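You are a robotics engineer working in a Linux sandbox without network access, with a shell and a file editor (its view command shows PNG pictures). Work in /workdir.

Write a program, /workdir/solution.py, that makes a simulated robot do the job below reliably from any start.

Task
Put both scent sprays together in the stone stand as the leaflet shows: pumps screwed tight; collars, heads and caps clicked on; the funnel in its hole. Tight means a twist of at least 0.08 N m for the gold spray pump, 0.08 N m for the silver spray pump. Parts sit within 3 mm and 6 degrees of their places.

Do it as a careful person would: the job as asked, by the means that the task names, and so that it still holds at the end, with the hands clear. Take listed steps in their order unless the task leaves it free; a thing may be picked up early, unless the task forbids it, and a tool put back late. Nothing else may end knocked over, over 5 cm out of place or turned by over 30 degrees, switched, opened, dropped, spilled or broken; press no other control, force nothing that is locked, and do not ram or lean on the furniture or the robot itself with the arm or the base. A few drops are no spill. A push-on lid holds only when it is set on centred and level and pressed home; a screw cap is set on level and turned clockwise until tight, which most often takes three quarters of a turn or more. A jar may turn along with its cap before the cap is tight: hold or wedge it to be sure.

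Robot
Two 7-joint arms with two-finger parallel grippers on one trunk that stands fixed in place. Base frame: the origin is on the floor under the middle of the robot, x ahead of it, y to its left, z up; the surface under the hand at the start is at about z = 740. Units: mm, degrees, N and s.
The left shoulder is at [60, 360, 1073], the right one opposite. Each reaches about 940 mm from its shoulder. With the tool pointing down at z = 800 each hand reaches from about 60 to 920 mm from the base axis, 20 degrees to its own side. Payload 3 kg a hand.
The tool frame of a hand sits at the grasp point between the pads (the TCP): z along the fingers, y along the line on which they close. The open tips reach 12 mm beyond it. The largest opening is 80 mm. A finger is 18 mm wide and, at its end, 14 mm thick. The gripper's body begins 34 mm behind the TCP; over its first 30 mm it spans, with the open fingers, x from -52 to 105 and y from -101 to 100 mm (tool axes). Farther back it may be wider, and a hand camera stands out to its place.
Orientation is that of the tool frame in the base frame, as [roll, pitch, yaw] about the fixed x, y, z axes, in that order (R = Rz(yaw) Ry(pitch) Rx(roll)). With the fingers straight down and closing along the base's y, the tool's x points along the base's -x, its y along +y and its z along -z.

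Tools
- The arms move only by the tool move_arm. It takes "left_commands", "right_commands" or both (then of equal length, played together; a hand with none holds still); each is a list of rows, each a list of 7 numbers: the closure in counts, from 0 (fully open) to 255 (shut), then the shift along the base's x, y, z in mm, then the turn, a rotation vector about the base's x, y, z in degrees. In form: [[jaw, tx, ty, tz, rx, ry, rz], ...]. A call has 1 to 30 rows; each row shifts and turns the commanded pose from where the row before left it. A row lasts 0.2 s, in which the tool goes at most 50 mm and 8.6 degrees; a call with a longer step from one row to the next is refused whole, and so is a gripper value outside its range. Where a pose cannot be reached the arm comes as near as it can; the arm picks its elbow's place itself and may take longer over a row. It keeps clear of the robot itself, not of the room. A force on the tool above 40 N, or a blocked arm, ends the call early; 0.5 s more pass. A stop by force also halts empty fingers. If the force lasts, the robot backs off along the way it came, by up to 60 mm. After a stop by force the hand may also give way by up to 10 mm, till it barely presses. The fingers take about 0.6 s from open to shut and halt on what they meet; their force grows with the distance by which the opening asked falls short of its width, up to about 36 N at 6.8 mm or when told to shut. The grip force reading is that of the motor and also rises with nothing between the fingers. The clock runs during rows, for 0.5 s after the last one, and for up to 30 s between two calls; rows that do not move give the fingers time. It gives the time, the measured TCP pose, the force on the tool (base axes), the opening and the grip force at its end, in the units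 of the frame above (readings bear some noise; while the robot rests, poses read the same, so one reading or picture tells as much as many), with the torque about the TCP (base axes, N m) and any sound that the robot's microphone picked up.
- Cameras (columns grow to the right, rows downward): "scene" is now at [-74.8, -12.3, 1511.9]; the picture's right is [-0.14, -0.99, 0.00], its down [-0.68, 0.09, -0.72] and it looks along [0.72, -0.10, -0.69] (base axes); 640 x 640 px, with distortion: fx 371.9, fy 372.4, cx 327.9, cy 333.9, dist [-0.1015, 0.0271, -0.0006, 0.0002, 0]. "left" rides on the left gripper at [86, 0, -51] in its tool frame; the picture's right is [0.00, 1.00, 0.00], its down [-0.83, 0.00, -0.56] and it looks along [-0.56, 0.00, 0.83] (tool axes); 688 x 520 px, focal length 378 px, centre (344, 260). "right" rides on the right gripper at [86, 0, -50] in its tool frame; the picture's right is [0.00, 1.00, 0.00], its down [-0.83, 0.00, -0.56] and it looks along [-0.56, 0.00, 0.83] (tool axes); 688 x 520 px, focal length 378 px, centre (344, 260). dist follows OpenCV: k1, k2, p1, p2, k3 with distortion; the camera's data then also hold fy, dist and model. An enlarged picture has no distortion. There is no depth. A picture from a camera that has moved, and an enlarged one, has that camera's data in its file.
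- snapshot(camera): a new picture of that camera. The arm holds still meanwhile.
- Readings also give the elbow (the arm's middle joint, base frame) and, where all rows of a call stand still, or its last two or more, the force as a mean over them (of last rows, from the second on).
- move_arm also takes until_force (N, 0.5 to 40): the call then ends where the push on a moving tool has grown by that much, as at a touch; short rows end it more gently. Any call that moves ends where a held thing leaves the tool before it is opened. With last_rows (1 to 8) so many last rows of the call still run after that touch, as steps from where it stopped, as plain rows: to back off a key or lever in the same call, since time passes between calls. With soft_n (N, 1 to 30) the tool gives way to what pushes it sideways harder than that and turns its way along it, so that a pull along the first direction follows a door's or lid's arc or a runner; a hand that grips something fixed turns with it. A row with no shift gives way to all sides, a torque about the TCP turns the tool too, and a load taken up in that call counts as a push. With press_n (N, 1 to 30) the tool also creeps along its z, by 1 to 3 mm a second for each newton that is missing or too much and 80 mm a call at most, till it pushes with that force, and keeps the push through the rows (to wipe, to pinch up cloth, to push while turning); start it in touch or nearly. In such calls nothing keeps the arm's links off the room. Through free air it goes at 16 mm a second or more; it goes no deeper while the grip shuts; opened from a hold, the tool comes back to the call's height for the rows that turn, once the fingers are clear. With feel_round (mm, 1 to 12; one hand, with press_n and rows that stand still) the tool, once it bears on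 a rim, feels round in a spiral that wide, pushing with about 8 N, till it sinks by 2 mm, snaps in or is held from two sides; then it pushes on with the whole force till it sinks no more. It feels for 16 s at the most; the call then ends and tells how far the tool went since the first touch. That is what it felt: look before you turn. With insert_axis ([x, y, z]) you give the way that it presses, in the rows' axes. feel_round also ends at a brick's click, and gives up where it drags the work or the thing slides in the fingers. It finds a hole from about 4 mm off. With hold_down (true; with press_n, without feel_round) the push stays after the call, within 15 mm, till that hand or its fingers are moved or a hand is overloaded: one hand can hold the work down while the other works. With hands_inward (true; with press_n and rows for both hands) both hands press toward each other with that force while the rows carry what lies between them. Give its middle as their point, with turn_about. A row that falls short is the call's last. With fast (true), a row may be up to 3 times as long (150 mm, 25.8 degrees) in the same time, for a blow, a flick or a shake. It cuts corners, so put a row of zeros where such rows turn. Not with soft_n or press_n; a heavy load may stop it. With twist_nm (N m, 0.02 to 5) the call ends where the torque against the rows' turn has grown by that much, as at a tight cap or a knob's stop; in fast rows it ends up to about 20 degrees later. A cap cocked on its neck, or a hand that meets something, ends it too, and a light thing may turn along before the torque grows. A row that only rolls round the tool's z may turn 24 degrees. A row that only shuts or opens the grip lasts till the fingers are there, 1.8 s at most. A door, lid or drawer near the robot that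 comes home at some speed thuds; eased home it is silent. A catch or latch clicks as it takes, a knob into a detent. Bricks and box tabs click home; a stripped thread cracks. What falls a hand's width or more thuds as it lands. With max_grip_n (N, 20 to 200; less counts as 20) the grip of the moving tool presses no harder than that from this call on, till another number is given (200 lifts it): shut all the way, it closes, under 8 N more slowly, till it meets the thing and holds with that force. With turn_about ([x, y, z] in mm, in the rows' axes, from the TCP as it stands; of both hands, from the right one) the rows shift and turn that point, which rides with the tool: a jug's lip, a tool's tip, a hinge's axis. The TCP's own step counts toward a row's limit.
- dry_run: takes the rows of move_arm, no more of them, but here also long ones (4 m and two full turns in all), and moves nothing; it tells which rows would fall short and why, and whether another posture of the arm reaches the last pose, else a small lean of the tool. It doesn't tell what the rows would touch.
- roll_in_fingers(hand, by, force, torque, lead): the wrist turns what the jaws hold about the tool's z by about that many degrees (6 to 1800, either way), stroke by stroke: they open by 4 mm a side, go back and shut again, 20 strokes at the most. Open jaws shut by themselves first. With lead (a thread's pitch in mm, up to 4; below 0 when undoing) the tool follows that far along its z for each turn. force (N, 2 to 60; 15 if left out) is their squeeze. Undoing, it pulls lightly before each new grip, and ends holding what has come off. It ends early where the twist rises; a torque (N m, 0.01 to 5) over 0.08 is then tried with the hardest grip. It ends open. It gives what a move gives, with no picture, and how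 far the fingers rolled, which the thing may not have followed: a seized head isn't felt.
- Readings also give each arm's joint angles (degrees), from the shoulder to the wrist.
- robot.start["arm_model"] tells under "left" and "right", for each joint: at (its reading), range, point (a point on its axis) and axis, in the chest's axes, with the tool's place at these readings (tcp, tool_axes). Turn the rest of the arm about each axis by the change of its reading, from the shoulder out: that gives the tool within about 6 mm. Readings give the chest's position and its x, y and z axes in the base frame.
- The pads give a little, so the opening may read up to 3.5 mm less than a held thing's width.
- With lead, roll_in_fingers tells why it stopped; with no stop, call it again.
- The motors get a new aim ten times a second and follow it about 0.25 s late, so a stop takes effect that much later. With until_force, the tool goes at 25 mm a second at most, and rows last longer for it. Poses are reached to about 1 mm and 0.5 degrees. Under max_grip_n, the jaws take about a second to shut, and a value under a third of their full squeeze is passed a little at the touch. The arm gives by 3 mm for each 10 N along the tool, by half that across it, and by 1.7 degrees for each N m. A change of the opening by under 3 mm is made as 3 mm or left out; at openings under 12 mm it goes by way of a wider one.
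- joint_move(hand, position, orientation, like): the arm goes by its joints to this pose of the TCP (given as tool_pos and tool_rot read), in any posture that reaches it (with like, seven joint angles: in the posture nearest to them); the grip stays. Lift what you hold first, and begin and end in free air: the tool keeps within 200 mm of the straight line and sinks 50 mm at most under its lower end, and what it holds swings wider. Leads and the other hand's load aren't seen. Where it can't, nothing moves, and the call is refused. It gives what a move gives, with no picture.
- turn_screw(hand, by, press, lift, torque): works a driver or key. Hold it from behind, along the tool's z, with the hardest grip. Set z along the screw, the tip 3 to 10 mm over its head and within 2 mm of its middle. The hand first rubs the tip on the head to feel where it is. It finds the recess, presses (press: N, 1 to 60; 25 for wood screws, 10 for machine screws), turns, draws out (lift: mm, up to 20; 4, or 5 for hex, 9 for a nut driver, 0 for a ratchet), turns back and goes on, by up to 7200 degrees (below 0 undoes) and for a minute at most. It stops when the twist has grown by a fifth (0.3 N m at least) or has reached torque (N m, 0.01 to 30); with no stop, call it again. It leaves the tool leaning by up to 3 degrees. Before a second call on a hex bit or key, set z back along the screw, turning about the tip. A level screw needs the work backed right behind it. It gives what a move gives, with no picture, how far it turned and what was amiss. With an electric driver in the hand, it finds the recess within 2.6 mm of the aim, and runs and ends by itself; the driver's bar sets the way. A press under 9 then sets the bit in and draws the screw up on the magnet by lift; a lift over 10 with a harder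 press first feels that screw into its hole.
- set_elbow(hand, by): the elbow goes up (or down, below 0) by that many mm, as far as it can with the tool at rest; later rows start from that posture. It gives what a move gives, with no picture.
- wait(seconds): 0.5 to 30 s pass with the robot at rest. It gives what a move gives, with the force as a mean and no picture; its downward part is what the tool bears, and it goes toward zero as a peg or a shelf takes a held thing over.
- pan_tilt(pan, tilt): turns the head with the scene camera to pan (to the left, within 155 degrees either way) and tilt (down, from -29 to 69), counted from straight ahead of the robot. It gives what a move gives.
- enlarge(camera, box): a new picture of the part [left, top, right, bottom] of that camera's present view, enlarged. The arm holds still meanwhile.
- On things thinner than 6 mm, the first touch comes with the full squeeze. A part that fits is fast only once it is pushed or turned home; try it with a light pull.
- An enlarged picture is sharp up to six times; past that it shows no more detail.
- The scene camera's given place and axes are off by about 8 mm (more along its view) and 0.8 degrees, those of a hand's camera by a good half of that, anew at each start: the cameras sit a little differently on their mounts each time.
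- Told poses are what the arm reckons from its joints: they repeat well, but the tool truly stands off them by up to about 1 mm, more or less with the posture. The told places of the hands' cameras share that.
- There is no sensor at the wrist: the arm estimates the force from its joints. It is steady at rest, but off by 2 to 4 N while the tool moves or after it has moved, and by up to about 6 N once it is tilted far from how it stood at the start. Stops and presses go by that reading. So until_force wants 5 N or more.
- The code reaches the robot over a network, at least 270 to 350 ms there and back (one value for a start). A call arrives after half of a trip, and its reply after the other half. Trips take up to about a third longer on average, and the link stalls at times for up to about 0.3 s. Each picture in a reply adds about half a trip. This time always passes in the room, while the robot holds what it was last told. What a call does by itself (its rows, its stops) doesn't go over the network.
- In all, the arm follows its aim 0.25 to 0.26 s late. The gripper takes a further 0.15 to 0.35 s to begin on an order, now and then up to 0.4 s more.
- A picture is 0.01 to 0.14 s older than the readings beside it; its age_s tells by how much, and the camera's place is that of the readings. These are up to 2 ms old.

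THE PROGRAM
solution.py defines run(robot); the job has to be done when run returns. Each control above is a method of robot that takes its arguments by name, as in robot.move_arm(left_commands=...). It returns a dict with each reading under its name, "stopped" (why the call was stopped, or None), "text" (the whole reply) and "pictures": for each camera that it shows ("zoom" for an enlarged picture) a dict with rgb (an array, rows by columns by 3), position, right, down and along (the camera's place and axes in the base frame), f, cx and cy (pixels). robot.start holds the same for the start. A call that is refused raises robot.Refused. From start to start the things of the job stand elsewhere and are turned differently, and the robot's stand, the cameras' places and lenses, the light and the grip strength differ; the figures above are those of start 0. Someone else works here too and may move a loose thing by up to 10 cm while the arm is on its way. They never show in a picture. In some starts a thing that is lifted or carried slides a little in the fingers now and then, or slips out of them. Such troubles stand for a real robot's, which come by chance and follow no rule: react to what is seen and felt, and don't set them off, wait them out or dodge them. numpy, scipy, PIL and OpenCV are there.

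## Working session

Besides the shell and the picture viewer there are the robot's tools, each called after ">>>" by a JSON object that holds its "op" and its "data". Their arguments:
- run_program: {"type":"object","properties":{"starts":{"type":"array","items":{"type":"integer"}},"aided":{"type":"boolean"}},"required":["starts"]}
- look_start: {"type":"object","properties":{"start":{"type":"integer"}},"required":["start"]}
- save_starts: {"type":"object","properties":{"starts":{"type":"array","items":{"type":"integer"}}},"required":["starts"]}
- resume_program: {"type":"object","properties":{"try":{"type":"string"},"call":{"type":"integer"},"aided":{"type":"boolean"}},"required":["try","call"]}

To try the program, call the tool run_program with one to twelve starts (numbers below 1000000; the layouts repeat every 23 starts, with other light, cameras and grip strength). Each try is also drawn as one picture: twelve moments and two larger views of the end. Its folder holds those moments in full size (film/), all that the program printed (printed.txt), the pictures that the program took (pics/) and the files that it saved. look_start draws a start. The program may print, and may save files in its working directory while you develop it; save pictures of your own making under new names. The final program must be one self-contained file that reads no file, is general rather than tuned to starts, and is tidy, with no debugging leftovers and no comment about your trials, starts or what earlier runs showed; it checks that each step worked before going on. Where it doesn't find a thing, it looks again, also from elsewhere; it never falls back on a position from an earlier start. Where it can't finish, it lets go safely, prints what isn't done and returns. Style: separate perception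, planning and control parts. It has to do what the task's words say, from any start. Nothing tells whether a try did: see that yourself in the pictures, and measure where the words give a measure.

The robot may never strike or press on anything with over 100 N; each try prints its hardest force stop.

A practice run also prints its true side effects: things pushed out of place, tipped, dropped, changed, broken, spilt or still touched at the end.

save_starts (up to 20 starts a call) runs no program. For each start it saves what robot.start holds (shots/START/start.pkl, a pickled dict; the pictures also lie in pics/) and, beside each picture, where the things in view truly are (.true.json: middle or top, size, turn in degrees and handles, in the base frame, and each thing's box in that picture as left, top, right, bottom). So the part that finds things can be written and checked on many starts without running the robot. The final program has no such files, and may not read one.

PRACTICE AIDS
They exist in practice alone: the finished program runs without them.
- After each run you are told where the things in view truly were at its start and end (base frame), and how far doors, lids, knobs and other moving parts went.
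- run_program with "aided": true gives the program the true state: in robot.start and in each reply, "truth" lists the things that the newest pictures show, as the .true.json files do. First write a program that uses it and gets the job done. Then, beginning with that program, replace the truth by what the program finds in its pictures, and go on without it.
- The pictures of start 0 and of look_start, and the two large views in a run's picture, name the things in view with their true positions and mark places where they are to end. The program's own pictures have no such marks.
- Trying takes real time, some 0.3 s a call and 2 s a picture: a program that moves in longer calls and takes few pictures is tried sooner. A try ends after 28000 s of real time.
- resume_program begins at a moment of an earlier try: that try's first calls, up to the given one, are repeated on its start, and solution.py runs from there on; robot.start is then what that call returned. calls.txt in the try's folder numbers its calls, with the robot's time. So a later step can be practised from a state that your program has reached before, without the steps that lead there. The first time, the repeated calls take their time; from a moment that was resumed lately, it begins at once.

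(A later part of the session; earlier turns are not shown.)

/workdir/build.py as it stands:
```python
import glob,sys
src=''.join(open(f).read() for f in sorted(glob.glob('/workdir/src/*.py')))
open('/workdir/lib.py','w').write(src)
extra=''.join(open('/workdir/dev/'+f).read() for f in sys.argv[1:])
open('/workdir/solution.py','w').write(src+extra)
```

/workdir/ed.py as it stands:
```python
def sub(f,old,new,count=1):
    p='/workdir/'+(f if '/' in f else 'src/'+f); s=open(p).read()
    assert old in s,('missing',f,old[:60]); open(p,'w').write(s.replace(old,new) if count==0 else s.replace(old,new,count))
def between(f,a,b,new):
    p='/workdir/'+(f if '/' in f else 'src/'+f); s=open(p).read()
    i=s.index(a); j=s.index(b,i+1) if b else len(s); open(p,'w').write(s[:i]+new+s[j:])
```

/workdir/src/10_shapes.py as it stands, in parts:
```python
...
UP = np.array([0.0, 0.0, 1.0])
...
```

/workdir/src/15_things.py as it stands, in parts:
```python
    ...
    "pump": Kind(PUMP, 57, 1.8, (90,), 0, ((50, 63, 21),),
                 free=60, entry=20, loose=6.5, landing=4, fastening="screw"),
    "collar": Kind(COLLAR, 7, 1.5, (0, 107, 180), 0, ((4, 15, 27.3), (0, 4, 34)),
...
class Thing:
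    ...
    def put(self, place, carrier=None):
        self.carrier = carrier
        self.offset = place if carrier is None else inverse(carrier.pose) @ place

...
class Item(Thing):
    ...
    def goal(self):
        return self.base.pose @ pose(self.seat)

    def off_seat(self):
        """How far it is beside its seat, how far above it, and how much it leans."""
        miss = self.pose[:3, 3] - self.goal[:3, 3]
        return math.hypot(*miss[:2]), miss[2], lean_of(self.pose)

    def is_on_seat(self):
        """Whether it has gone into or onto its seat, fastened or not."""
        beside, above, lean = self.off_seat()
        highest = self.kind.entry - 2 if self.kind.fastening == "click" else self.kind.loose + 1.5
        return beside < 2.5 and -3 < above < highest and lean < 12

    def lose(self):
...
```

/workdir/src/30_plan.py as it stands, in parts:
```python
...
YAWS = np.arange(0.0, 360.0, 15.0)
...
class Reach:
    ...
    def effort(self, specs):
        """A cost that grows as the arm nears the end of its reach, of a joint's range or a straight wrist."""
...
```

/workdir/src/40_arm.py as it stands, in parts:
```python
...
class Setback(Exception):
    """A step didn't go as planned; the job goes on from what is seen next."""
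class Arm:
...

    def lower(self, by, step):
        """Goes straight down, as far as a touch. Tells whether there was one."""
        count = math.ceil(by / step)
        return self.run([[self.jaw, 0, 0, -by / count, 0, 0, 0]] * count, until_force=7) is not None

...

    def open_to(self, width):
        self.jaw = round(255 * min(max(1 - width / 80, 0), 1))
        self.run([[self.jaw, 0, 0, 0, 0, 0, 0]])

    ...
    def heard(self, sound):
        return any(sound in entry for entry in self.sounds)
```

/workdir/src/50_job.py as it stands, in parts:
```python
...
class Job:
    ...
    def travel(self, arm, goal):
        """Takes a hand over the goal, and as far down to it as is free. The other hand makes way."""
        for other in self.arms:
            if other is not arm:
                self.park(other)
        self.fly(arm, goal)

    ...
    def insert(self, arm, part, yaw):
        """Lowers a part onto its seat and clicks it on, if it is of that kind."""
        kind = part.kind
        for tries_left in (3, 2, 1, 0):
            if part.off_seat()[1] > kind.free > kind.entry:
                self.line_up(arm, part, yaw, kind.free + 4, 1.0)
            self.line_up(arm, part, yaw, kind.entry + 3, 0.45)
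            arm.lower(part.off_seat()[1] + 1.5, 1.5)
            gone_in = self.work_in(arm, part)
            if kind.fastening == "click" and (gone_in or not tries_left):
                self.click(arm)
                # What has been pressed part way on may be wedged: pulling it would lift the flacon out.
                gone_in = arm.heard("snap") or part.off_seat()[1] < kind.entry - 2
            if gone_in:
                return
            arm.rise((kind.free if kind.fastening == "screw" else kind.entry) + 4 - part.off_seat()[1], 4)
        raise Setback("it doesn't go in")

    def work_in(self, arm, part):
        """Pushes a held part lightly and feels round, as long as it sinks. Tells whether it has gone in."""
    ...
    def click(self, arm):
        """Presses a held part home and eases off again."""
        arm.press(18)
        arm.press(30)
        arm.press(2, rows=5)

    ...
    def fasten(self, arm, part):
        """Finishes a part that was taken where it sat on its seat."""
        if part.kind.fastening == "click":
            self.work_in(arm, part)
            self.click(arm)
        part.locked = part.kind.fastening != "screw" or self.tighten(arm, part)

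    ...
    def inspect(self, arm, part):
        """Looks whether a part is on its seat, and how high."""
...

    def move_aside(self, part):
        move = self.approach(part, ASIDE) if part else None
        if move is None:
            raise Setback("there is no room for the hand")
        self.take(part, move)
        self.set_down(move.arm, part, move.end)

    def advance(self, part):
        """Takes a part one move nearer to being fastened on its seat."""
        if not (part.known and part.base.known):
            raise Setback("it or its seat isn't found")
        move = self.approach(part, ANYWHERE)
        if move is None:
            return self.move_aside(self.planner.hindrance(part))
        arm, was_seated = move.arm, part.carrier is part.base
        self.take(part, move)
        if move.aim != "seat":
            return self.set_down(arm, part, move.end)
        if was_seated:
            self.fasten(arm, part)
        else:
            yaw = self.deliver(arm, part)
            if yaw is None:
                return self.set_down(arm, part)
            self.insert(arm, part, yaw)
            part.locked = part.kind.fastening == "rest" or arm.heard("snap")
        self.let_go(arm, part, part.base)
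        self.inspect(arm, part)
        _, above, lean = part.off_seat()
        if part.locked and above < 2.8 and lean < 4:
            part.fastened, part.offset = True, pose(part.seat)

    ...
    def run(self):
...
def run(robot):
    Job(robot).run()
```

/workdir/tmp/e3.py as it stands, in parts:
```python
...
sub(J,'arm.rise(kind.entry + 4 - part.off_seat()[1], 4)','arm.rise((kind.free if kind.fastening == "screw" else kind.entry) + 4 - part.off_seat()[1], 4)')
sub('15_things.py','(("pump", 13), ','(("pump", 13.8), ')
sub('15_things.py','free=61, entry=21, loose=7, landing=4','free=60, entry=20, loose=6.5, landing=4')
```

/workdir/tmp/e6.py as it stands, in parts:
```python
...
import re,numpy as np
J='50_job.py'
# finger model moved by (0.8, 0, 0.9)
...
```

```bash
cd /workdir && cat src/30_plan.py; cat ed.py; cat tmp/pl.py; cat tmp/d9.py; cat dev/trace.py
```

```text
# =============================================================================
# 3. Planning
# =============================================================================
# The fingers always close along a level line, so five numbers give a hand's pose: x, y, z, yaw
# and tilt. At yaw 0 the camera is on the robot's side; a tilt over 0 lowers the camera.

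DOWN = np.diag([-1.0, 1.0, -1.0])
YAWS = np.arange(0.0, 360.0, 15.0)
FINGER_SKIN, PALM_SKIN = skin(FINGER.pieces, 4.5), skin(HAND_BODY, 11)
BALL = 62 * np.vstack([ring(0.7, -0.7, 8), ring(0.97, -0.25, 12), -UP])
EYE = np.array([86.0, 0.0, -51.0])
REST, REST_JOINTS = np.array([380.0, 520, 1050, 10, 0]), [-27, -33, 0, 154, 0, 59, -17]


def hand_axes(yaw, tilt):
    return Rotation.from_euler("yz", np.stack([-tilt, yaw], axis=-1), degrees=True).as_matrix() @ DOWN


def hand_pose(spec):
    return pose(spec[:3], hand_axes(spec[3], spec[4]))


def raised(spec, by):
    return spec + (0, 0, by, 0, 0)


def difference(specs, other):
    change = specs - other
    change[..., 3:] = wrapped(change[..., 3:])
    return change


class Reach:
    """What an arm can reach, roughly. Only a dry run tells for sure."""

    def __init__(self, side):
        self.sign = 1 if side == "left" else -1
        self.shoulder = np.array([60.0, 360.0 * self.sign, 1073.0])
        self.rest = self.on_side(REST)

    def on_side(self, spec):
        """A pose given for the left hand, mirrored for the right one."""
        return self.unwound(spec * (1, self.sign, 1, self.sign, 1))

    def twist(self, specs):
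        """How far the last joint is from the middle of its range."""
        bearing = np.degrees(np.arctan2(specs[..., 1] - self.shoulder[1], specs[..., 0] - self.shoulder[0]))
        return wrapped(specs[..., 3] - bearing + 45 * self.sign), bearing - 45 * self.sign

    def unwound(self, specs):
        """The same poses, with yaws between which the last joint can turn."""
        specs = np.array(specs, float)
        specs[..., 3] = sum(self.twist(specs))
        return specs

    def joints(self, specs):
        """The places of the hand's root and of the wrist."""
        along = hand_axes(specs[:, 3], specs[:, 4])[:, :, 2]
        root = specs[:, :3] - 207 * along
        inward = self.shoulder - root
        inward -= along * (inward * along).sum(axis=1, keepdims=True)
        return root, root + 88 * inward / np.linalg.norm(inward, axis=1, keepdims=True)

    def effort(self, specs):
        """A cost that grows as the arm nears the end of its reach, of a joint's range or a straight wrist."""
        span = self.joints(specs)[1] - self.shoulder
        stretch, twist = np.linalg.norm(span, axis=1), np.abs(self.twist(specs)[0])
        outward = span[:, :2] / np.linalg.norm(span[:, :2], axis=1, keepdims=True)
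        along = hand_axes(specs[:, 3], specs[:, 4])[:, :, 2]
        forearm_dip = 12 + np.degrees(np.arccos(np.minimum((393 ** 2 + stretch ** 2 - 327 ** 2) / (786 * stretch), 1))
                                      - np.arcsin(span[:, 2] / stretch))
        bend = np.degrees(np.arctan2(-along[:, 2], (along[:, :2] * outward).sum(axis=1))) - forearm_dip
        cost = twist / 300 + sum(np.maximum(excess, 0) ** 2
                                 for excess in ((stretch - 560) / 90, (twist - 90) / 45, (20 - bend) / 12))
        return np.where((stretch < 712) & (stretch > 300) & (twist < 152) & (bend > -15), cost, np.inf)

    def underside(self, specs):
        """Points on the underside of the wrist and the forearm."""
        root, wrist = self.joints(specs)
        centres = [(2 * root + specs[:, :3]) / 3 + (0, 0, 12), root, wrist]
        centres += [wrist + share * (self.shoulder - wrist) for share in (0.1, 0.2)]
        return np.concatenate([centre[:, None] + BALL for centre in centres], axis=1)


class Relief:
    """The height of the things over each point of the table, with margins of three widths round them."""

    CELL, ORIGIN, CELLS = 2.0, np.array([150.0, -800.0]), (520, 800)

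    def __init__(self, things, exact=()):
        heights, exact_heights = self.heights(things), self.heights(exact)
        self.tight, self.safe, self.roomy = (
            np.maximum(cv2.dilate(heights, cv2.getStructuringElement(cv2.MORPH_ELLIPSE, (cells, cells))), exact_heights)
            for cells in (3, 7, 17))

    def heights(self, things):
        heights = np.full(self.CELLS, TABLE, np.float32)
        for piece, place in [(piece, thing.pose) for thing in things for piece in thing.shape.pieces]:
            corners = self.cells(apply(place, piece.corners))
            cells = grid(*[np.arange(max(low - 1, 0), min(high + 2, count))
                           for low, high, count in zip(corners.min(axis=0), corners.max(axis=0), self.CELLS)])
            normals = piece.planes[:, :3] @ place[:3, :3].T
            outside = (self.ORIGIN + (cells + 0.5) * self.CELL - place[:2, 3]) @ normals[:, :2].T + piece.planes[:, 3]
            outside -= np.linalg.norm(normals[:, :2], axis=1)
            upward = normals[:, 2] > -1e-3
            limits = place[2, 3] - outside / np.where(upward, np.maximum(normals[:, 2], 1e-3), normals[:, 2])
            top, bottom = limits[:, upward].min(axis=1), limits[:, ~upward].max(axis=1)
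            index = tuple(cells[top > bottom].astype(int).T)
            heights[index] = np.maximum(heights[index], np.minimum(top[top > bottom], apply(place, piece.corners)[:, 2].max()))
        return heights

    def cells(self, points):
        return np.clip(((points[..., :2] - self.ORIGIN) / self.CELL).astype(int), 0, np.array(self.CELLS) - 1)

    def gap(self, points, heights):
        """How high the lowest of each set of points is over one of the three maps."""
        cells = self.cells(points)
        return (points[..., 2] - heights[cells[..., 0], cells[..., 1]]).min(axis=-1)

    def free_places(self, count):
        """Places on the table that are far from all things and lie between the arms."""
        room = self.CELL * cv2.distanceTransform((self.tight <= TABLE).astype(np.uint8), cv2.DIST_L2, 3)
        places = grid(np.arange(360, 740, 20), spaced(340, 20))
        rooms = room[tuple(self.cells(places).T)]
        merit = np.where(rooms > 60, np.minimum(rooms, 130) - np.linalg.norm(places - (500, 0), axis=1) / 5, -np.inf)
        chosen = []
        while len(chosen) < count and np.isfinite(merit.max()):
            chosen.append(places[merit.argmax()])
            merit[np.linalg.norm(places - chosen[-1], axis=1) < 90] = -np.inf
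        return chosen


def in_room(specs, points):
    """Points of the tool frame, in the room, for each of several hand poses."""
    return points @ hand_axes(specs[:, 3], specs[:, 4]).swapaxes(1, 2) + specs[:, None, :3]


def finger_skins(opening):
    return np.vstack([apply(place, FINGER_SKIN) for place in finger_poses(opening)])


@dataclass
class Grip:
    """How a part lies in the hand."""
    origin: np.ndarray  # the part's origin in the tool frame
    slant: float        # the hand's tilt when the part is upright
    width: float
    cost: float = 0.0
    spin: float = 0.0   # how far a square part is turned against the hand

    @classmethod
    def of_held(cls, part, width):
        axis, side = part.offset[:3, 2], part.offset[:3, 1]
        slant = math.degrees(math.atan2(-axis[0], -axis[2]))
        spin = heading(turn([0, -slant, 0]) @ DOWN @ side) if part.kind.period else 0
        return cls(part.offset[:3, 3], slant, width, spin=wrapped(spin, 90))

    def specs(self, facings):
        """The hand's poses that put the part as the facings say."""
        yaw, tilt = facings[:, 3] - self.spin, wrapped(self.slant - facings[:, 4])
        return np.column_stack([facings[:, :3] - hand_axes(yaw, tilt) @ self.origin, yaw, tilt])


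def facings_of(kind, place, yaws=YAWS):
    """The ways for a hand to face a part, in rows of: its origin, the yaw, its lean that way, a cost."""
    axis = place[:3, 2]
    if 20 < lean_of(place) < 160:
        yaws = heading(axis) + np.array([0.0, 180.0])
    elif kind.period:
        yaws = heading(place[:3, 0]) + np.arange(0.0, 360.0, kind.period)
    leans = np.degrees(np.arctan2(axis[0] * np.cos(np.radians(yaws)) + axis[1] * np.sin(np.radians(yaws)), axis[2]))
    return np.column_stack([np.tile(place[:3, 3], (len(yaws), 1)), yaws, leans, np.zeros(len(yaws))])


def facing_near(kind, place, yaw):
    facings = facings_of(kind, place, np.array([yaw]))
    return facings[[np.abs(wrapped(facings[:, 3] - yaw)).argmin()]]


@functools.cache
def grips_of(kind):
    """All grips in which the pads bear well on a part and nothing else of the hand touches it."""
    grips, surface = [], skin(kind.shape.pieces, 3.5)
    for (low, high, width), slant in itertools.product(kind.zones, spaced(172.5, 7.5)):
        axes = turn([0, -slant, 0]) @ DOWN
        pads = grid((0, 3, -3, 5.5, -5.5), [0], np.arange(low - 4.25, high + 8, max(1.5, (high - low) / 8)))
        origins = PAD_MIDDLE * UP - pads @ axes
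        line = (np.linspace(low, high, 40)[:, None] * UP) @ axes + origins[:, None] - PAD_MIDDLE * UP
        borne = (np.abs(line).max(axis=2) < PAD_HALF - 0.7).mean(axis=1) * (high - low)
        best = min(high - low, 2 * PAD_HALF - 1.4)
        for pad, origin, length in zip(pads, origins, borne):
            points = surface @ axes + origin
            at_finger = np.column_stack([points[:, 0], np.abs(points[:, 1]) - width / 2 - 2.4, points[:, 2]])
            if (length > 0.5 * best and all(piece.distance(at_finger).min() > 1.8 for piece in FINGER.pieces)
                    and all(piece.distance(points).min() > 4 for piece in HAND_BODY)):
                cost = 3 * max(1 - length / best, 0) + abs(pad[0]) / 4 + abs(pad[2] - high + PAD_HALF) / 40
                grips.append(Grip(origin, slant, width, cost + 3 * (high - low < 6)))
    return grips


def pinches_of(part):
    """Rough grips round a part's hub and the facings for them, for where no proper grip has room."""
    width = 1.4 * part.kind.zones[0][2]
    grips = [Grip(PAD_MIDDLE * UP - lift * UP @ hand_axes(0, tilt), tilt, width, lift / 3)
             for tilt in spaced(45, 15) for lift in (0, 2.5, 5)]
    surface = apply(part.pose, skin(part.shape.pieces, 2)) - part.hub
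    facings = []
    for yaw in YAWS:
        points = surface @ turn([0, 0, yaw])
        across = 2 * np.abs(points[np.abs(points[:, 0]) < PAD_HALF + 1, 1]).max()
        facings += [[*part.hub, yaw, 0, 8 * across / width - 5]] * int(across < width)
    return grips, np.reshape(facings, (-1, 6))


@dataclass
class Move:
    """One way to take a part somewhere. 'start' is None if it is held already, 'end' if it stays."""
    arm: object
    grip: Grip
    start: np.ndarray
    end: np.ndarray
    aim: str    # "seat", "stopover", or "away" in a rough grip

    def grip_pose(self, part):
        """The hand's pose for this grip, with the part where it was last seen."""
        if self.aim == "away":
            return self.grip.specs(np.array([[*part.hub, self.start[3], 0, 0]]))[0]
        return self.grip.specs(facing_near(part.kind, part.pose, self.start[3]))[0]


ASIDE = ("stopover", "away")
ANYWHERE = ("seat", *ASIDE)


class Planner:
    SPREAD, LET_GO, CLEARANCE = 15.0, 9.0, 16.0

    def __init__(self, world, arms):
        self.world, self.arms = world, arms
        self.shunned = {arm: [] for arm in arms}    # poses from which a step has failed

    def relief(self, part=None):
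        """The things in the way of a hand that works on a part. Its own flacon needs no margin."""
        others = [item for item in self.world.known() if item is not part]
        own = self.world.with_riders(part.base) if part and part.base.base else []
        return Relief([item for item in others if item not in own], [item for item in others if item in own])

    def crowding(self, relief, specs, opening, target, spare):
        """The cost of hand poses that are near to things, or from which a target can't be seen."""
        cost = np.full(len(specs), np.inf)
        fingers = in_room(specs, finger_skins(opening + 2 * spare))
        free = np.flatnonzero(relief.gap(fingers, relief.tight) > 1.2 + spare)
        palm = in_room(specs[free], PALM_SKIN)
        near = np.minimum(relief.gap(fingers[free], relief.roomy), relief.gap(palm, relief.roomy) - 8) < 0
        eyes = in_room(specs[free], EYE[None])
        sight = eyes + np.linspace(0, 0.7, 16)[:, None] * (target[free, None] - eyes)
        cost[free] = near + 3 * (relief.gap(sight, relief.tight) < 0)
        cost[free[relief.gap(palm, relief.safe) < 2 + spare]] = np.inf
        return cost

    def cheapest_pose(self, relief, grip, facings, opening, focus, barred, spare=0.0):
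        """For each arm, the cost of its best pose with this grip, and that pose."""
        specs = grip.specs(facings)
        usable = np.abs(specs[:, 4]) < 63
        specs, facings = specs[usable], facings[usable]
        best = {arm: (np.inf, None) for arm in barred}
        if not len(specs):
            return best
        costs = facings[:, 5] + (specs[:, 4] / 30) ** 2
        costs += self.crowding(relief, specs, opening, facings[:, :3] + focus * UP, spare)
        for arm in barred:
            total = costs + arm.reach.effort(specs) + np.linalg.norm(arm.reach.unwound(specs) - arm.spec, axis=1) / 1500
            total[relief.gap(arm.reach.underside(specs), relief.roomy) < 0] = np.inf
            for spec, cost in [(spec, np.inf) for spec in barred[arm]] + [(spec, 2) for spec in self.shunned[arm]]:
                total[(np.abs(difference(specs, spec)) < (30, 30, 30, 20, 10)).all(axis=1)] += cost
            best[arm] = total.min(), arm.reach.unwound(specs[total.argmin()])
        return best

    def cheapest_move(self, part, aim, grips, starts, ends, barred):
        """The best of these grips, from one of the first facings to one of the second.

        'barred' holds the arms to choose from, each with the poses that it is known not to reach.
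        """
        kind, relief = part.kind, self.relief(part)
        sides = [facings for facings in (starts, ends) if facings is not None]

        def bound(grip):
            return grip.cost + sum((f[:, 5] + (wrapped(grip.slant - f[:, 4]) / 30) ** 2).min() for f in sides)

        best_cost, best = 30.0, None
        for grip in sorted(grips, key=bound):
            if bound(grip) + 0.5 > best_cost:
                break
            picks = places = {arm: (0.0, None) for arm in barred}
            if starts is not None:
                picks = self.cheapest_pose(relief, grip, starts, grip.width + self.SPREAD, kind.hub, barred)
            if ends is not None and min(cost for cost, _ in picks.values()) < np.inf:
                places = self.cheapest_pose(relief, grip, ends, grip.width + self.LET_GO, kind.entry, barred,
                                            spare=-1.0 if starts is None else 1.0)
            for arm in barred:
                cost = grip.cost + picks[arm][0] + places[arm][0]
< truncated lines 302-336 >
...vers(part)
        if not held:
            height = part.hub[2] - part.bottom + TABLE
            ends = [[*place, height, yaw, 0, 0] for place in self.relief(part).free_places(4) for yaw in YAWS]
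            yield "away", *pinches_of(part), np.array(ends)

    def boxed_in(self):
        """The parts that can't be gripped properly any more once the steps before them are done."""
        future, found = Planner(World(), self.arms), []
        for item, twin in zip(self.world.items, future.world.items):
            twin.offset = item.pose if item.known else None
        for part, twin in zip(self.world.parts, future.world.parts):
            if twin.known and twin.base.known and not future.plan(twin, ("seat", "stopover")):
                found.append(part)
            twin.carrier, twin.offset = twin.base, pose(twin.seat)
        return found

    def hindrance(self, part):
        """The nearest loose part beside this one or its seat that can be moved aside, or None."""
        gaps = {other: min(math.dist(other.hub[:2], xy) for xy in (part.hub[:2], part.goal[:2, 3]))
                for other in self.world.parts if other is not part and other.known and other.carrier is None}
        near = sorted((other for other in gaps if gaps[other] < 130 and other.base.known), key=gaps.get)
        return next((other for other in near if self.plan(other, ASIDE)), None)

    def plan(self, part, aims):
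        """The next move for a part, or None."""
        barred = {arm: [] for arm in ([part.carrier] if part.carrier in self.arms else self.arms)}
        for aim, grips, starts, ends in self.options(part):
            possible = aim in aims and all(facings is None or len(facings) for facings in (starts, ends))
            for _ in range(25 * possible):
                move = self.cheapest_move(part, aim, grips, starts, ends, barred)
                if move is None:
                    break
                out_of_reach = self.first_out_of_reach(part, move)
                if out_of_reach is None:
                    return move
                barred[move.arm].append(out_of_reach)
        return None

    def first_out_of_reach(self, part, move):
        """Tries a move in a dry run. Gives its start or its end, if the arm wouldn't get there."""
        arm, way = move.arm, [move.arm.spec]
        other = next(one for one in self.arms if one is not arm)
        load = apply(part.offset, part.shape.corners) if part.carrier is arm else None
        for spec, hover in ((move.start, 55), (move.end, part.kind.free + 14)):
            if spec is not None:
                leeway = (0, 0, 0, 0, math.copysign(3, spec[4]))
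                way += [*self.route(arm, way[-1], raised(spec, hover), part, load), spec + leeway, spec]
                if not arm.can_follow(way[1:], other):
                    return spec
                load = apply(inverse(hand_pose(spec)) @ part.pose, part.shape.corners) if spec is move.start else None
        return None

    def route(self, arm, start, goal, part=None, load=None):
        """A way through free air for a hand that may carry a part (as points in the tool frame): up and across."""
        relief = Relief([item for item in self.world.known() if load is None or item is not part])
        goal = arm.reach.unwound(goal)
        specs = np.linspace(start, goal, 2 + int(np.linalg.norm((goal - start) * (1, 1, 0, 2, 2)) / 10))
        specs[:, 2] = TABLE
        points = np.vstack([finger_skins(arm.opening), finger_skins(45), PALM_SKIN,
                            finger_skins(80) if load is None else load])
        # What is missing may stand anywhere.
        heights = np.maximum(relief.roomy, TABLE + TALLEST * (not all(item.known for item in self.world.parts)))
        level = TABLE + self.CLEARANCE - min(relief.gap(in_room(specs, points), heights).min(),
                                             relief.gap(arm.reach.underside(specs), heights).min())
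        return [raised(spec, max(level - spec[2], 0)) for spec in (start, goal)]


def sub(f,old,new,count=1):
    p='/workdir/'+(f if '/' in f else 'src/'+f); s=open(p).read()
    assert old in s,('missing',f,old[:60]); open(p,'w').write(s.replace(old,new) if count==0 else s.replace(old,new,count))
def between(f,a,b,new):
    p='/workdir/'+(f if '/' in f else 'src/'+f); s=open(p).read()
    i=s.index(a); j=s.index(b,i+1) if b else len(s); open(p,'w').write(s[:i]+new+s[j:])
import sys,time; sys.path.insert(0,'/workdir')
from dv import *
NM={'gold spray pump':'gold pump','silver spray pump':'silver pump','gold spray head':'gold head','silver spray head':'silver head','red flacon cap':'red cap','blue flacon cap':'blue cap','little funnel':'funnel','scent spray leaflet':'leaflet'}
class R:
    Refused=KeyError
    def __init__(s,n): s.start=pickle.load(open(f'/workdir/shots/{n}/start.pkl','rb'))
    def dry_run(s,**k): return {'every row is in reach':1}
def setup(n):
    j=Job(R(n)); W=j.world; by={i.name:i for i in W.items}
    for name,t in truths(n).items(): by[NM.get(name,name)].put(true_pose(t))
    if not W.leaflet.known: W.leaflet.put(pickle.load(open('/workdir/tmp/leaf.pkl','rb'))[n])
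    f=by['funnel'].pose; W.rack.put(pose((f[0,3],f[1,3]+55,740),turn([0,0,90])))
    return j,W,by
def play(j,p):
    out=[]
    for k in range(5):
        m=j.planner.plan(p,ANYWHERE)
        if m is None: out.append('NONE'); break
        out.append(f"{m.arm.side[0]}{'' if m.aim=='seat' else ':'+m.aim}({m.start[4]:.0f},{m.end[4]:.0f})")
        if m.aim=='seat': break
        P=hand_pose(m.end)@inverse(hand_pose(m.start))@p.pose
        lean=min(p.kind.leans,key=lambda l:abs(l-lean_of(P))); hub=apply(P,(0,0,p.kind.hub))
        p.put(resting(p.kind,hub[:2],TABLE,heading(P[:3,2]) if 20<lean<160 else heading(P[:3,0]),90 if lean==80 else lean))
    return '>'.join(out)
if __name__=='__main__':
  for n in map(int,sys.argv[1:]):
    j,W,by=setup(n); t=time.time(); out=[]
    if not all(i.known for i in W.items): print(n,'missing',[i.name for i in W.items if not i.known]); continue
    for p in W.parts:
        out.append(play(j,p)); p.put(p.goal,p.base)
        if 'pump' in p.name:
            m=j.planner.plan(p,ANYWHERE); out[-1]+='+'+(f"{m.arm.side[0]}{m.grip.origin[2]:.0f}" if m else 'NONE')
    print(n,' '.join(out),f'{time.time()-t:.0f}s',flush=True)
import sys,time; sys.path.insert(0,'/workdir'); sys.path.insert(0,'/workdir/tmp')
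import rv, lib, lib_old, pickle, numpy as np, collections, cv2, math
class C: pass
def reb(L,r,shift):
    W=L.World(); arm=C(); arm.known=True; arm.carrier=None; arm.pose=r['tool']; arm.rides_on=lambda _:False; by={i.name:i for i in W.items}
    S=r['tool']@L.pose(shift)@L.inverse(r['tool'])
    for i in W.items:
        if i.name in r['world']:
            P,c=r['world'][i.name]; i.put(S@P if c==r['side'] else P, by[c] if c in by else (arm if c==r['side'] else None))
    hand=[L.Thing(L.FINGER,arm,p) for p in L.finger_poses(r['opening'])]+[L.Thing(L.PALM,arm,L.pose())]
    v=L.View(dict(rgb=cv2.imdecode(r['jpg'],1),f=r['f'],cx=r['c'][0],cy=r['c'][1]),S@r['cam'],hand+W.known(),r['tint'])
    c=C(); c.arm=arm; c.world=W; return W,by,c,v
if __name__=='__main__':
  out=collections.defaultdict(list)
  for run in sys.argv[1:]:
    V=rv.load(run)
    for k,r in enumerate(V):
        names=[n for n,_ in r['fits']]
        held=[n for n in names if r['world'].get(n,(0,0))[1]==r['side']]
        for L,sh in ((lib_old,(.78,0,.9)),(lib,(.78,0,.9))):
            if held and 'stone stand' in names and held[0] in r['truth']:
                W,by,c,v=reb(L,r,sh); p=by[held[0]]
                if p.base.name not in r['truth']: continue
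                L.Camera.measure_held(c,p,v,1); ok=L.Camera.track_seat(c,p,v.with_moved(p))
                e=(L.apply(p.pose,p.shape.middle)-r['truth'][p.name]['centre'])-(L.apply(p.base.pose,p.base.shape.middle)-r['truth'][p.base.name]['centre'])
                fw=-r['tool'][:2,0]*np.sign(-r['tool'][2,2]); fw/=np.linalg.norm(fw)
                if abs(e).max()>2.6:
                    if L is lib: print(run,k,p.name,e.round(1),end='; ')
                    continue
                out['seat '+p.name.split()[-1],L.__name__].append([e[:2]@fw,e[0]*fw[1]-e[1]*fw[0],e[2],ok])
            elif 0 and len(names)==1 and not held and names[0] in r['world'] and names[0] in r['truth'] and r['world'][names[0]][1] is None:
                W,by,c,v=reb(L,r,sh); p=by[names[0]]; ok=L.Camera.track(c,p,v) is not None
                e=L.apply(p.pose,p.shape.middle)-r['truth'][p.name]['centre']; fw=-r['tool'][:2,0]; fw/=np.linalg.norm(fw)
                out[('grip' if np.linalg.norm(p.hub-r['tool'][:3,3])<25 else 'stand' if p is W.stand else 'hover'),L.__name__].append([e[:2]@fw,e[0]*fw[1]-e[1]*fw[0],e[2],ok])
  for k in sorted(out):
    a=np.array(out[k],float); print(k,len(a),'mean',a.mean(0).round(2),'sd',a[:,:3].std(0).round(2),'max',np.abs(a[:,:3]).max(0).round(1))


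# ---- dev tracing
import pickle, time, traceback, builtins, sys
_log=open('log.txt','w'); np.set_printoptions(precision=2,suppress=True,linewidth=200)
def log(*a): builtins.print(*a,file=_log,flush=True)
def print(*a): builtins.print(*a); log('PRINT',*a)
_NM={'gold spray pump':'gold pump','silver spray pump':'silver pump','gold spray head':'gold head','silver spray head':'silver head','red flacon cap':'red cap','blue flacon cap':'blue cap','little funnel':'funnel','scent spray leaflet':'leaflet'}
class Proxy:
    def __init__(s,r): s.r=r; s.start=r.start; s.Refused=r.Refused; s.n=0; s.truth={}; s.t=0
    def __getattr__(s,name):
        def f(**k):
            r=getattr(s.r,name)(**k); s.n+=1
            for t in r.get('truth') or []: s.truth[_NM.get(t['name'],t['name'])]=t
            if name=='dry_run':
                if 'every row is in reach' not in r: log('  dry_run FAIL',r['text'][:110].replace('\n',' '))
            elif 'time' in r and name not in('snapshot','enlarge'):
                s.t=r['time']; h=[h for h in('left','right') if h+'_commands' in k or k.get('hand')==h][0]; rows=k.get(h+'_commands'); 
                std=('tool_pos','tool_rot','contact_force','moment','gripper_width','grip_force','joint angles','elbow','mean force','chest position','chest axes','pan, tilt','time','text','pictures','truth','stopped',' hand)','stops so far',"tool's z of")
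                log(f"  [{r['time']:.0f}] {name[:4]} {h[0]}",f"{len(rows)}x j{rows[-1][0]} {np.sum(rows,0)[1:].round(1).tolist()}" if rows else '',{a:b for a,b in k.items() if 'commands' not in a and a not in('insert_axis','hand')} or '',f"-> {r[h+'_tool_pos']} F{r[h+'_contact_force']} w{r[h+'_gripper_width']} q{[round(q) for q in r[h+'_joint angles']]}",'STOP '+str(r['stopped']).replace('the force on the tool changed by as much as was asked','UF').split('hand):')[-1].split('; the commanded')[0] if r['stopped'] else '',{a:b for a,b in r.items() if not a.endswith(std)} or '')
            return r
        return f
_views=[]; _job=None
def _pp(P): return f"{P[:3,3].round(1).tolist()} lean {lean_of(P):.1f} hd {heading(P[:3,2]) if 20<lean_of(P)<160 else heading(P[:3,0]):.1f}"
def _tr(n):
    t=_job.arms[0].robot.truth.get(n); return f"T{t['centre'][:2]} {t['foot_top_z']} tilt{t['tilt']}" if t else ''
def _wrap(cls,name,show):
    old=getattr(cls,name) if cls else globals()[name]
    def f(*a,**k):
        t=time.process_time(); r=old(*a,**k); dt=time.process_time()-t
        try: m=show(r,*a,**k)
        except Exception as e: m=f'{name} showerr {e!r}'
        if m: log(m,f'({dt:.1f}s)' if dt>1 else '')
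        return r
    if cls: setattr(cls,name,f)
    else: globals()[name]=f
def _announce(name):
    old=getattr(Job,name)
    def f(s,*a,**k):
        log('==',name,*[x.name if isinstance(x,Item) else x.side if isinstance(x,Arm) else round(x,1) if isinstance(x,(int,float)) else '' for x in a]); return old(s,*a,**k)
    setattr(Job,name,f)
for _n in('approach','deliver','line_up','tighten','set_down','inspect','find_stand'): _announce(_n)
def _keep(v,c,*a,**k):
    v.n=len(_views); W=c.world
    _views.append(dict(jpg=cv2.imencode('.jpg',v.rgb,[1,95])[1],f=v.focal,c=v.centre+.5,cam=v.camera,tint=v.table_tint,tool=c.arm.pose,opening=c.arm.opening,side=c.arm.side,t=c.arm.robot.t,
        world={i.name:(i.pose,getattr(i.carrier,'name',None) or getattr(i.carrier,'side',None)) for i in W.known()},truth=dict(c.arm.robot.truth),fits=[]))
_wrap(Camera,'view',_keep)
_last=[0]
_es=edge_score
def edge_score(view,shape,place,tolerance=.3):
    s=_es(view,shape,place,tolerance); _last.append(s); return s
def _best(): m=max(_last[-2:]); return f'v{len(_views)-1} s{m:.2f}'
def _fit(n,P): _views[-1]['fits'].append((n,P))
def _rec(r,world,view,items,spot):
    if r[1]: _fit(r[1].name,r[2])
    return f" recog v{len(_views)-1} {[i.name for i in items]} a{spot.area:.0f} -> {r[0]:.2f} "+(f"{r[1].name} {_pp(r[2])} {_tr(r[1].name)}" if r[1] else '')
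_wrap(None,'recognise',_rec)
_wrap(None,'camera_mount',lambda r,w,*a:f"calib {r[1]:.2f} {r[0][:3,3]-w.camera[:3,3]} {turn_between(w.camera,r[0])}")
_wrap(None,'find_leaflet',lambda r,*a:f"leaflet {r[0]:.2f} {_pp(r[1])} {_tr('leaflet')}")
_wrap(Camera,'is_gone',lambda r,c,v,i:f" GONE {i.name} v{v.n}" if r else None)
def _trk(r,c,i,*a):
    _fit(i.name,i.pose); return f" track {i.name} {_best()} moved {r if r is None else round(r,2)} {_pp(i.pose)} {_tr(i.name)}"
_wrap(Camera,'track',_trk)
def _sea(r,c,i,*a):
    for o in c.world.with_riders(c.world.stand):
        if o is not i: _fit(o.name,o.pose)
    return f" seat {_best()} {np.round(_last[-4:],2)} {r} goal {i.goal[:3,3]} miss {(i.pose-i.goal)[:3,3]} lean {lean_of(i.pose):.1f}"
_wrap(Camera,'track_seat',_sea)
def _hld(r,c,i,*a):
    _fit(i.name,i.pose); g=Grip.of_held(i,0); return f" held {i.name} {_best()} {r} o{g.origin} slant {g.slant:.1f} spin {g.spin:.1f} {_tr(i.name)}"
_wrap(Camera,'measure_held',_hld)
def _std(r,c,i,*a):
    if r: _fit(i.name,i.pose)
    return f" seated {i.name} {_best()} {r} {np.round(i.off_seat(),2) if r else ''} {_tr(i.name)}"
_wrap(Camera,'measure_seated',_std)
_wrap(Job,'take',lambda r,j,p,m:f" taken o{p.offset[:3,3]}")
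_wrap(Planner,'plan',lambda m,pl,p,*a,**k:f"plan {p.name}: "+(f"{m.arm.side} {m.aim} slant {m.grip.slant:.1f} o{m.grip.origin} c{m.grip.cost:.1f} start {None if m.start is None else m.start.round(1)} end {None if m.end is None else m.end.round(1)}" if m else 'NONE'))
_wrap(Planner,'boxed_in',lambda r,*a:'== boxed_in '+str([p.name for p in r]))
_wrap(Arm,'screw',lambda r,a,*k:"   roll yaws "+str([(t['yaw'],t['foot_top_z']) for n,t in a.robot.truth.items() if 'pump' in n]))
def main(job): job.run()
def run(robot):
    global _job
    t=time.time()
    try: _job=Job(Proxy(robot)); main(_job)
    except BaseException: log(traceback.format_exc()); builtins.print(traceback.format_exc()[-300:])
    finally:
        log('END real',round(time.time()-t),'cpu',round(time.process_time()),'calls',_job.arms[0].robot.n,'views',len(_views)); pickle.dump(_views,open('views.pkl','wb'))
```

```bash
cd /workdir && cat > tmp/e1.py <<'EOF'
import sys; sys.path.insert(0,'/workdir')
from ed import *
sub('50_job.py','''                self.click(arm)
                # What has been pressed part way on may be wedged: pulling it would lift the flacon out.
                gone_in = arm.heard("snap") or part.off_seat()[1] < kind.entry - 2
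            if gone_in:
                return
''','''                self.click(arm)
            # What is part way on may be wedged: pulling it back could lift the flacon out.
            if gone_in or arm.heard("snap") or part.is_engaged():
                return
''')
sub('15_things.py','''    def is_on_seat(self):
        """Whether it has gone into or onto its seat, fastened or not."""
        beside, above, lean = self.off_seat()
        highest = self.kind.entry - 2 if self.kind.fastening == "click" else self.kind.loose + 1.5
        return beside < 2.5 and -3 < above < highest and lean < 12
''','''    def is_engaged(self):
        """Whether it is lower than the rims on which it could have caught."""
        return self.off_seat()[1] < self.kind.entry - 2

    def is_on_seat(self):
        """Whether it has gone into or onto its seat, fastened or not."""
        beside, above, lean = self.off_seat()
        return self.is_engaged() and beside < 2.5 and above > -3 and lean < 12
''')
sub('15_things.py','loose=6.5','loose=8.5')
sub('50_job.py','''        if part.kind.fastening == "click":
            self.work_in(arm, part)
            self.click(arm)
''','''        self.work_in(arm, part)
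        if part.kind.fastening == "click":
            self.click(arm)
''')
sub('50_job.py','''        if not (part.known and part.base.known):
            raise Setback("it or its seat isn't found")
''','''        if not part.base.known:
            raise Setback("its seat isn't found")
        if not part.known:
            return self.look_on_seat(part)
''')
sub('50_job.py','''    def move_aside(self, part):''','''    def look_on_seat(self, part):
        """Looks closely whether a missing part sits on its seat, where its colour doesn't stand out."""
        arm, lookout = self.planner.lookout_over(part.goal[:3, 3] + (part.shape.corners[:, 2].max() + 50) * UP)
        self.travel(arm, lookout)
        part.put(part.goal, part.base)
        self.inspect(arm, part)

    def move_aside(self, part):''')
sub('30_plan.py','''    def boxed_in(self):''','''    def lookout_over(self, point):
        """The arm and the pose with which a hand gets over a point most easily."""
        specs = np.array([[*point, yaw, 0] for yaw in YAWS])
        arm = min(self.arms, key=lambda arm: arm.reach.effort(specs).min())
        return arm, specs[arm.reach.effort(specs).argmin()]

    def boxed_in(self):''')
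between('40_arm.py','    def lower(self','    def open_to','''    def upward_rows(self, by, step):
        count = math.ceil(abs(by) / step)
        return [[self.jaw, 0, 0, by / count, 0, 0, 0] for _ in range(count)]

    def lower(self, by, step):
        """Goes straight down, as far as a touch, and the last stretch slowly."""
        slow = min(by, 9.0)
        self.run(self.upward_rows(slow - by, step) + self.upward_rows(-slow, 1.3), until_force=7)

    def rise(self, by, step=12.0):
        self.run(self.upward_rows(by, step))

''')
sub('dev/trace.py',"'inspect','find_stand')","'inspect','find_stand','look_on_seat')")
EOF
python3 tmp/e1.py && python3 build.py trace.py && sed -n 300,340p src/30_plan.py; grep -n "lower(\|rise(" src/*.py; cat ctx.sh lg.sh st.sh; ./ctx.sh 027 14 "40 N\|above 40" 12 3 200 | head -50
```

```text
            for arm in barred:
                cost = grip.cost + picks[arm][0] + places[arm][0]
                if cost < best_cost:
                    best_cost, best = cost, Move(arm, grip, picks[arm][1], places[arm][1], aim)
        return best

    def stopovers(self, part):
        """Facings for a part at free places, from which it gets to its seat more easily."""
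        kind, rows = part.kind, []
        seat_arms = [arm for arm in self.arms if math.dist(arm.reach.shoulder[:2], part.goal[:2, 3]) < 790] or self.arms
        leans = {lean: lean / 30 for lean in kind.leans if lean != 180}
        leans.update({105: 5.0, 20: 2.0} if 0 in leans else {105: 5.0})
        for place, (lean, cost) in itertools.product(self.relief(part).free_places(4), leans.items()):
            if lean < max(lean_of(part.pose), min(leans)) + 20:
                for yaw in YAWS:
                    next_grip = np.array([[*place, TABLE + 20, yaw, -min(lean, 45)]])
                    onward = min(arm.reach.effort(next_grip if lean > 20 else next_grip * (1, 1, 1, 0, 0))[0]
                                 for arm in seat_arms)
                    origin = resting(kind, place, TABLE, yaw, lean)[:3, 3]
                    rows += [[*origin, yaw, lean, cost + onward], [*origin, yaw + 180, -lean, cost + onward]]
        rows = np.array(rows).reshape(-1, 6)
        return rows[np.isfinite(rows[:, 5])]

    def options(self, part):
        """What may be done with a part, best first: the aim, the grips, and the facings to start and end with."""
        kind, held = part.kind, part.carrier in self.arms
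        grips = [Grip.of_held(part, part.carrier.opening + 1)] if held else grips_of(kind)
        starts = None if held else facings_of(kind, part.pose)
        if part.carrier is part.base and kind.fastening == "screw":
            # The hand turns about the part's axis, and its tips stay clear of the flacon all the way down.
            grips = [grip for grip in grips if grip.slant == 0 and abs(grip.origin[0]) < 0.1]
            starts = facings_of(kind, part.goal @ pose(-3 * UP))
        if part.carrier is part.base:
            yield "seat", grips, starts, None
            return
        yield "seat", grips, starts, facings_of(kind, part.goal @ pose(kind.landing * UP))
        yield "stopover", grips, starts, self.stopovers(part)
        if not held:
            height = part.hub[2] - part.bottom + TABLE
            ends = [[*place, height, yaw, 0, 0] for place in self.relief(part).free_places(4) for yaw in YAWS]
            yield "away", *pinches_of(part), np.array(ends)
src/40_arm.py:74:            self.rise(REST[2] - self.pose[2, 3], 30)
src/40_arm.py:100:    def lower(self, by, step):
src/40_arm.py:105:    def rise(self, by, step=12.0):
src/50_job.py:43:            arm.rise(way[0][2] - arm.spec[2], 15)
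src/50_job.py:165:                arm.rise(4)
src/50_job.py:175:                arm.rise(max(part.kind.free + 14 - part.off_seat()[1], 1))
src/50_job.py:190:            arm.lower(part.off_seat()[1] + 1.5, 1.5)
src/50_job.py:197:            arm.rise((kind.free if kind.fastening == "screw" else kind.entry) + 4 - part.off_seat()[1], 4)
src/50_job.py:245:            arm.rise(lift, 8)
src/50_job.py:249:            arm.lower(lift, 3)
src/50_job.py:260:        arm.lower(part.bottom - TABLE + 1.5, 3)
#!/bin/bash
# ctx.sh RUN START PATTERN before after [width]
./lg.sh 400 $1 $2 | sed -E 's/ q\[[^]]*\]//' | grep -E -B$4 -A$5 "$3" | cut -c1-${6:-190}
#!/bin/bash
# lg.sh [width] [run] [start]
if [ -n "$2" ]; then d=$(ls -d /workdir/runs/$(printf %03d $2)_start${3:-*} | tail -1); else d=$(ls -d /workdir/runs/* | tail -1); fi
sed -E "s/, /,/g; s/\{'until_force': 7\}/uf/; s/(-?[0-9]+)\.0([],])/\1\2/g; s/  +/ /g; s/ move / /; s/ tilt0//; s/stone stand/stand/" $d/log.txt | cut -c1-${1:-200}
#!/bin/bash
# st.sh RUN: one-screen digest of each start of a run
for d in /workdir/runs/$(printf %03d $1)_*; do echo "## $d"; grep -E "roll |PRINT|Error|END|stopover|away|join " $d/log.txt | sed -E "s/.*roll ([lr]).*'by': (-?[0-9]+).*-> \[[^,]*,[^,]*, ([0-9.]+)\].*w[0-9.]+ q\[[^]]*\] (STOP the [a-z]+)?.*rolled': (-?[0-9]+).*/R\1 \2>\5 z\3 \4/; s/STOP the //; s/^ *roll yaws //; s/ slant.*start/ /; s/.*join ([lr]).*/J\1/; s/, /,/g; s/  +/ /g" | cut -c1-${2:-130} | awk '/^R/{printf "%s ",$0; next} /^J/{printf "%s ",$0; next} {print}'; donels: cannot access '/workdir/runs/023_start14': No such file or directory
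sed: can't read /log.txt: No such file or directory
```

```bash
cd /workdir && export OMP_NUM_THREADS=1 && nproc && (python3 tmp/pl.py 0 1 2 3 4 5 6 7 8 9 > tmp/pl_a.txt 2>&1 & python3 tmp/pl.py 10 11 12 13 14 15 16 17 18 19 > tmp/pl_b.txt 2>&1; wait; cat tmp/pl_a.txt tmp/pl_b.txt)
```

```text
1
0 r(8,8) l(0,0) r(30,-60)+l65 l(-30,60)+l65 l(0,0) l(8,8) r(15,15) l(0,0) r(-8,-8) r(0,0) r(-8,-8) 6s
1 l(8,8) l(0,0) r(-30,60)+l65 r:away(0,0)>l(-38,52)+l65 l(8,8) l(8,8) l(15,15) r(0,0) l(0,0) l(0,0) r(30,30) 6s
2 l(0,0) l(8,8) r(-38,52)+r65 l:stopover(15,15)>l(-38,52)+r65 l(0,0) l(0,0) l(0,0) l(0,0) r(8,8) r(0,0) r(-15,-15) 7s
3 l(-8,-8) l(8,8) l(-38,52)+r65 l(-38,52)+l65 l(8,8) l(-8,-8) l(0,0) r(15,15) r(-8,-8) r(0,0) r(-8,-8) 4s
4 l(-8,-8) l(-8,-8) r(-30,60)+l62 l:stopover(15,15)>l(-45,45)+l62 l(0,0) l(8,8) l(0,0) r(0,0) r(0,0) r(0,0) r(-8,-8) 7s
5 l(8,8) l(-8,-8) l(-38,52)+r58 r:away(0,0)>r(-38,52)+r58 l(0,0) l(0,0) l(0,0) l(0,0) r(0,0) r(0,0) r(-15,-15) 5s
6 l(15,15) l(8,8) l:stopover(0,0)>l(-38,52)+l65 l(30,-60)+l65 l(0,0) l(8,8) l(0,0) l(0,0) l(8,8) l(15,15) r(-30,-30) 7s
7 l(-8,-8) l(0,0) r(-30,60)+l65 l(-30,60)+l65 l(8,8) l(0,0) r(8,8) l(-8,-8) r(0,0) r(8,8) r(-8,-8) 4s
8 l(15,15) l(8,8) l(-38,52)+l65 r(-38,52)+l65 l(-8,-8) l(8,8) l(15,15) l(0,0) r(22,22) r(15,15) r(-15,-15) 6s
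9 l(8,8) l(-8,-8) r:stopover(-30,-15)>l(-38,52)+l65 r:stopover(0,0)>l(-38,52)+l65 l(8,8) l(0,0) l(0,0) l(0,0) l(15,15) r(22,22) r:stopover(30,-37)>l(-37,30) 12s
10 l(8,8) l(-8,-8) l(-30,60)+l58 r(-45,45)+l58 l(8,8) l(0,0) l(8,8) l(0,0) r(15,15) l(8,8) l(30,30) 7s
11 l(15,15) l(15,15) NONE+l65 l(-30,60)+l65 l(8,8) l(8,8) l(0,0) l(0,0) l(15,15) r(15,15) r(15,15) 8s
12 l(15,15) l(15,15) l(30,-60)+r65 r:away(0,0)>l(-45,45)+r65 l(8,8) l(8,8) l(0,0) r(-8,-8) r(0,0) r(30,30) r(-8,-8) 8s
13 l(22,22) l(-8,-8) r(30,-60)+l65 r(-30,60)+r65 l(8,8) l(8,8) l(15,15) l(15,15) l(15,15) r(8,8) r(15,15) 5s
14 l(8,8) l:away(30,30)>r(8,8) l(-38,52)+l65 r:stopover(0,0)>l(-45,45)+l65 l(0,0) l(-8,-8) l(0,0) r(0,0) l(0,0) r(8,8) r(-15,-15) 8s
15 l(8,8) l(15,15) l:stopover(0,0)>l(-45,45)+l65 l:stopover(0,0)>l(-38,52)+l65 l(-8,-8) l(8,8) l(15,15) l(0,0) l(8,8) l(0,0) l(30,30) 8s
16 l(15,15) l(8,8) l(-38,52)+r65 r(30,-60)+r65 l(22,22) l(22,22) l(15,15) r(0,0) r(8,8) r(8,8) r(-15,-15) 5s
17 l(8,8) l(8,8) l(-45,45)+l65 l(-38,52)+l65 l(8,8) l(8,8) l(0,0) l(15,15) l(15,15) l(15,15) l(45,45) 6s
18 l(8,8) l(8,8) r(-30,60)+r65 r:stopover(-30,-30)>l(-45,45)+l65 l(8,8) l(0,0) r(0,0) l(0,0) r(8,8) r(15,15) r(-15,-15) 7s
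19 r(8,8) l(0,0) l(30,-60)+l65 r:stopover(8,8)>r(-45,45)+l65 l(0,0) l(8,8) r(0,0) l(0,0) l(8,8) r(0,0) r(-8,-8) 5s
```

```bash
cd /workdir && python3 - <<'EOF'
from ed import *
sub('40_arm.py','self.run(self.upward_rows(by, step))','self.run(self.upward_rows(max(by, 0), step))')
EOF
python3 build.py trace.py; ./ctx.sh 27 14 "40 N|above 40|over 40" 10 3 220 | head -40; grep -n "40" runs/027_start14/printed.txt | head
```

```text
 track blue flacon v20 s0.70 moved 0.32 [910.5,430.4,740.5] lean 0.0 hd 28.6 T[910,430] [740,814] 
 [72] l 1x j55 [0,0,0,0,0,0] -> [910.2,433.4,858.7] F[-0.5,-0.5,0.2] w63.0 
 [74] l 2x j55 [-0.7,-2.5,-22.2,0,-0,0.2] -> [909.8,430.8,837] F[-0.7,0,0.5] w63.0 
 [78] l 16x j55 [-0.3,0.1,-60.6,-0,0.1,-0.4] uf -> [909.5,430.8,777.1] F[-1.5,0.3,3.6] w63.0 
 track blue flacon v21 s0.78 moved 0.6 [910.7,430,740.2] lean 0.0 hd 28.3 T[910,430] [740,814] 
 [80] l 1x j255 [0,0,0,0,0,0] -> [909.8,431.1,777.2] F[0.4,0,4.6] w46.4 
 taken o[17.42 -0. 32.7 ] 
== set_down left blue flacon 
 [83] l 6x j255 [0,0,89.5,0,0,0] -> [909.3,430.7,864.6] F[0.4,0.3,-1.1] w46.4 
 [87] l 16x j255 [-528.5,-349.9,2.1,0,-0.2,-104.8] -> [381.1,80,867.2] F[0,-0.7,-1.6] w46.4 
 [94] l 30x j255 [0,0,-88.6,0,0,0] uf -> [381.8,80.8,778.3] F[0.1,-0.8,-1.2] w46.4 STOP the force on the tool passed its limit at 40 N (the readings are from after the stop) 
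 [96] l 1x j75 [0,0,0,0,0,0] -> [381.4,80.7,778.3] F[-0.3,-0.6,-0.5] w56.4 
 [98] l 8x j75 [0,0,57,0,0,0] -> [380.8,80.7,835] F[-2.5,-1.2,-0.5] w56.4 
 [100] l 1x j255 [0,0,0,0,0,0] -> [381.2,80.6,835] F[-2.4,-1.1,-0.3] w0.0 
```

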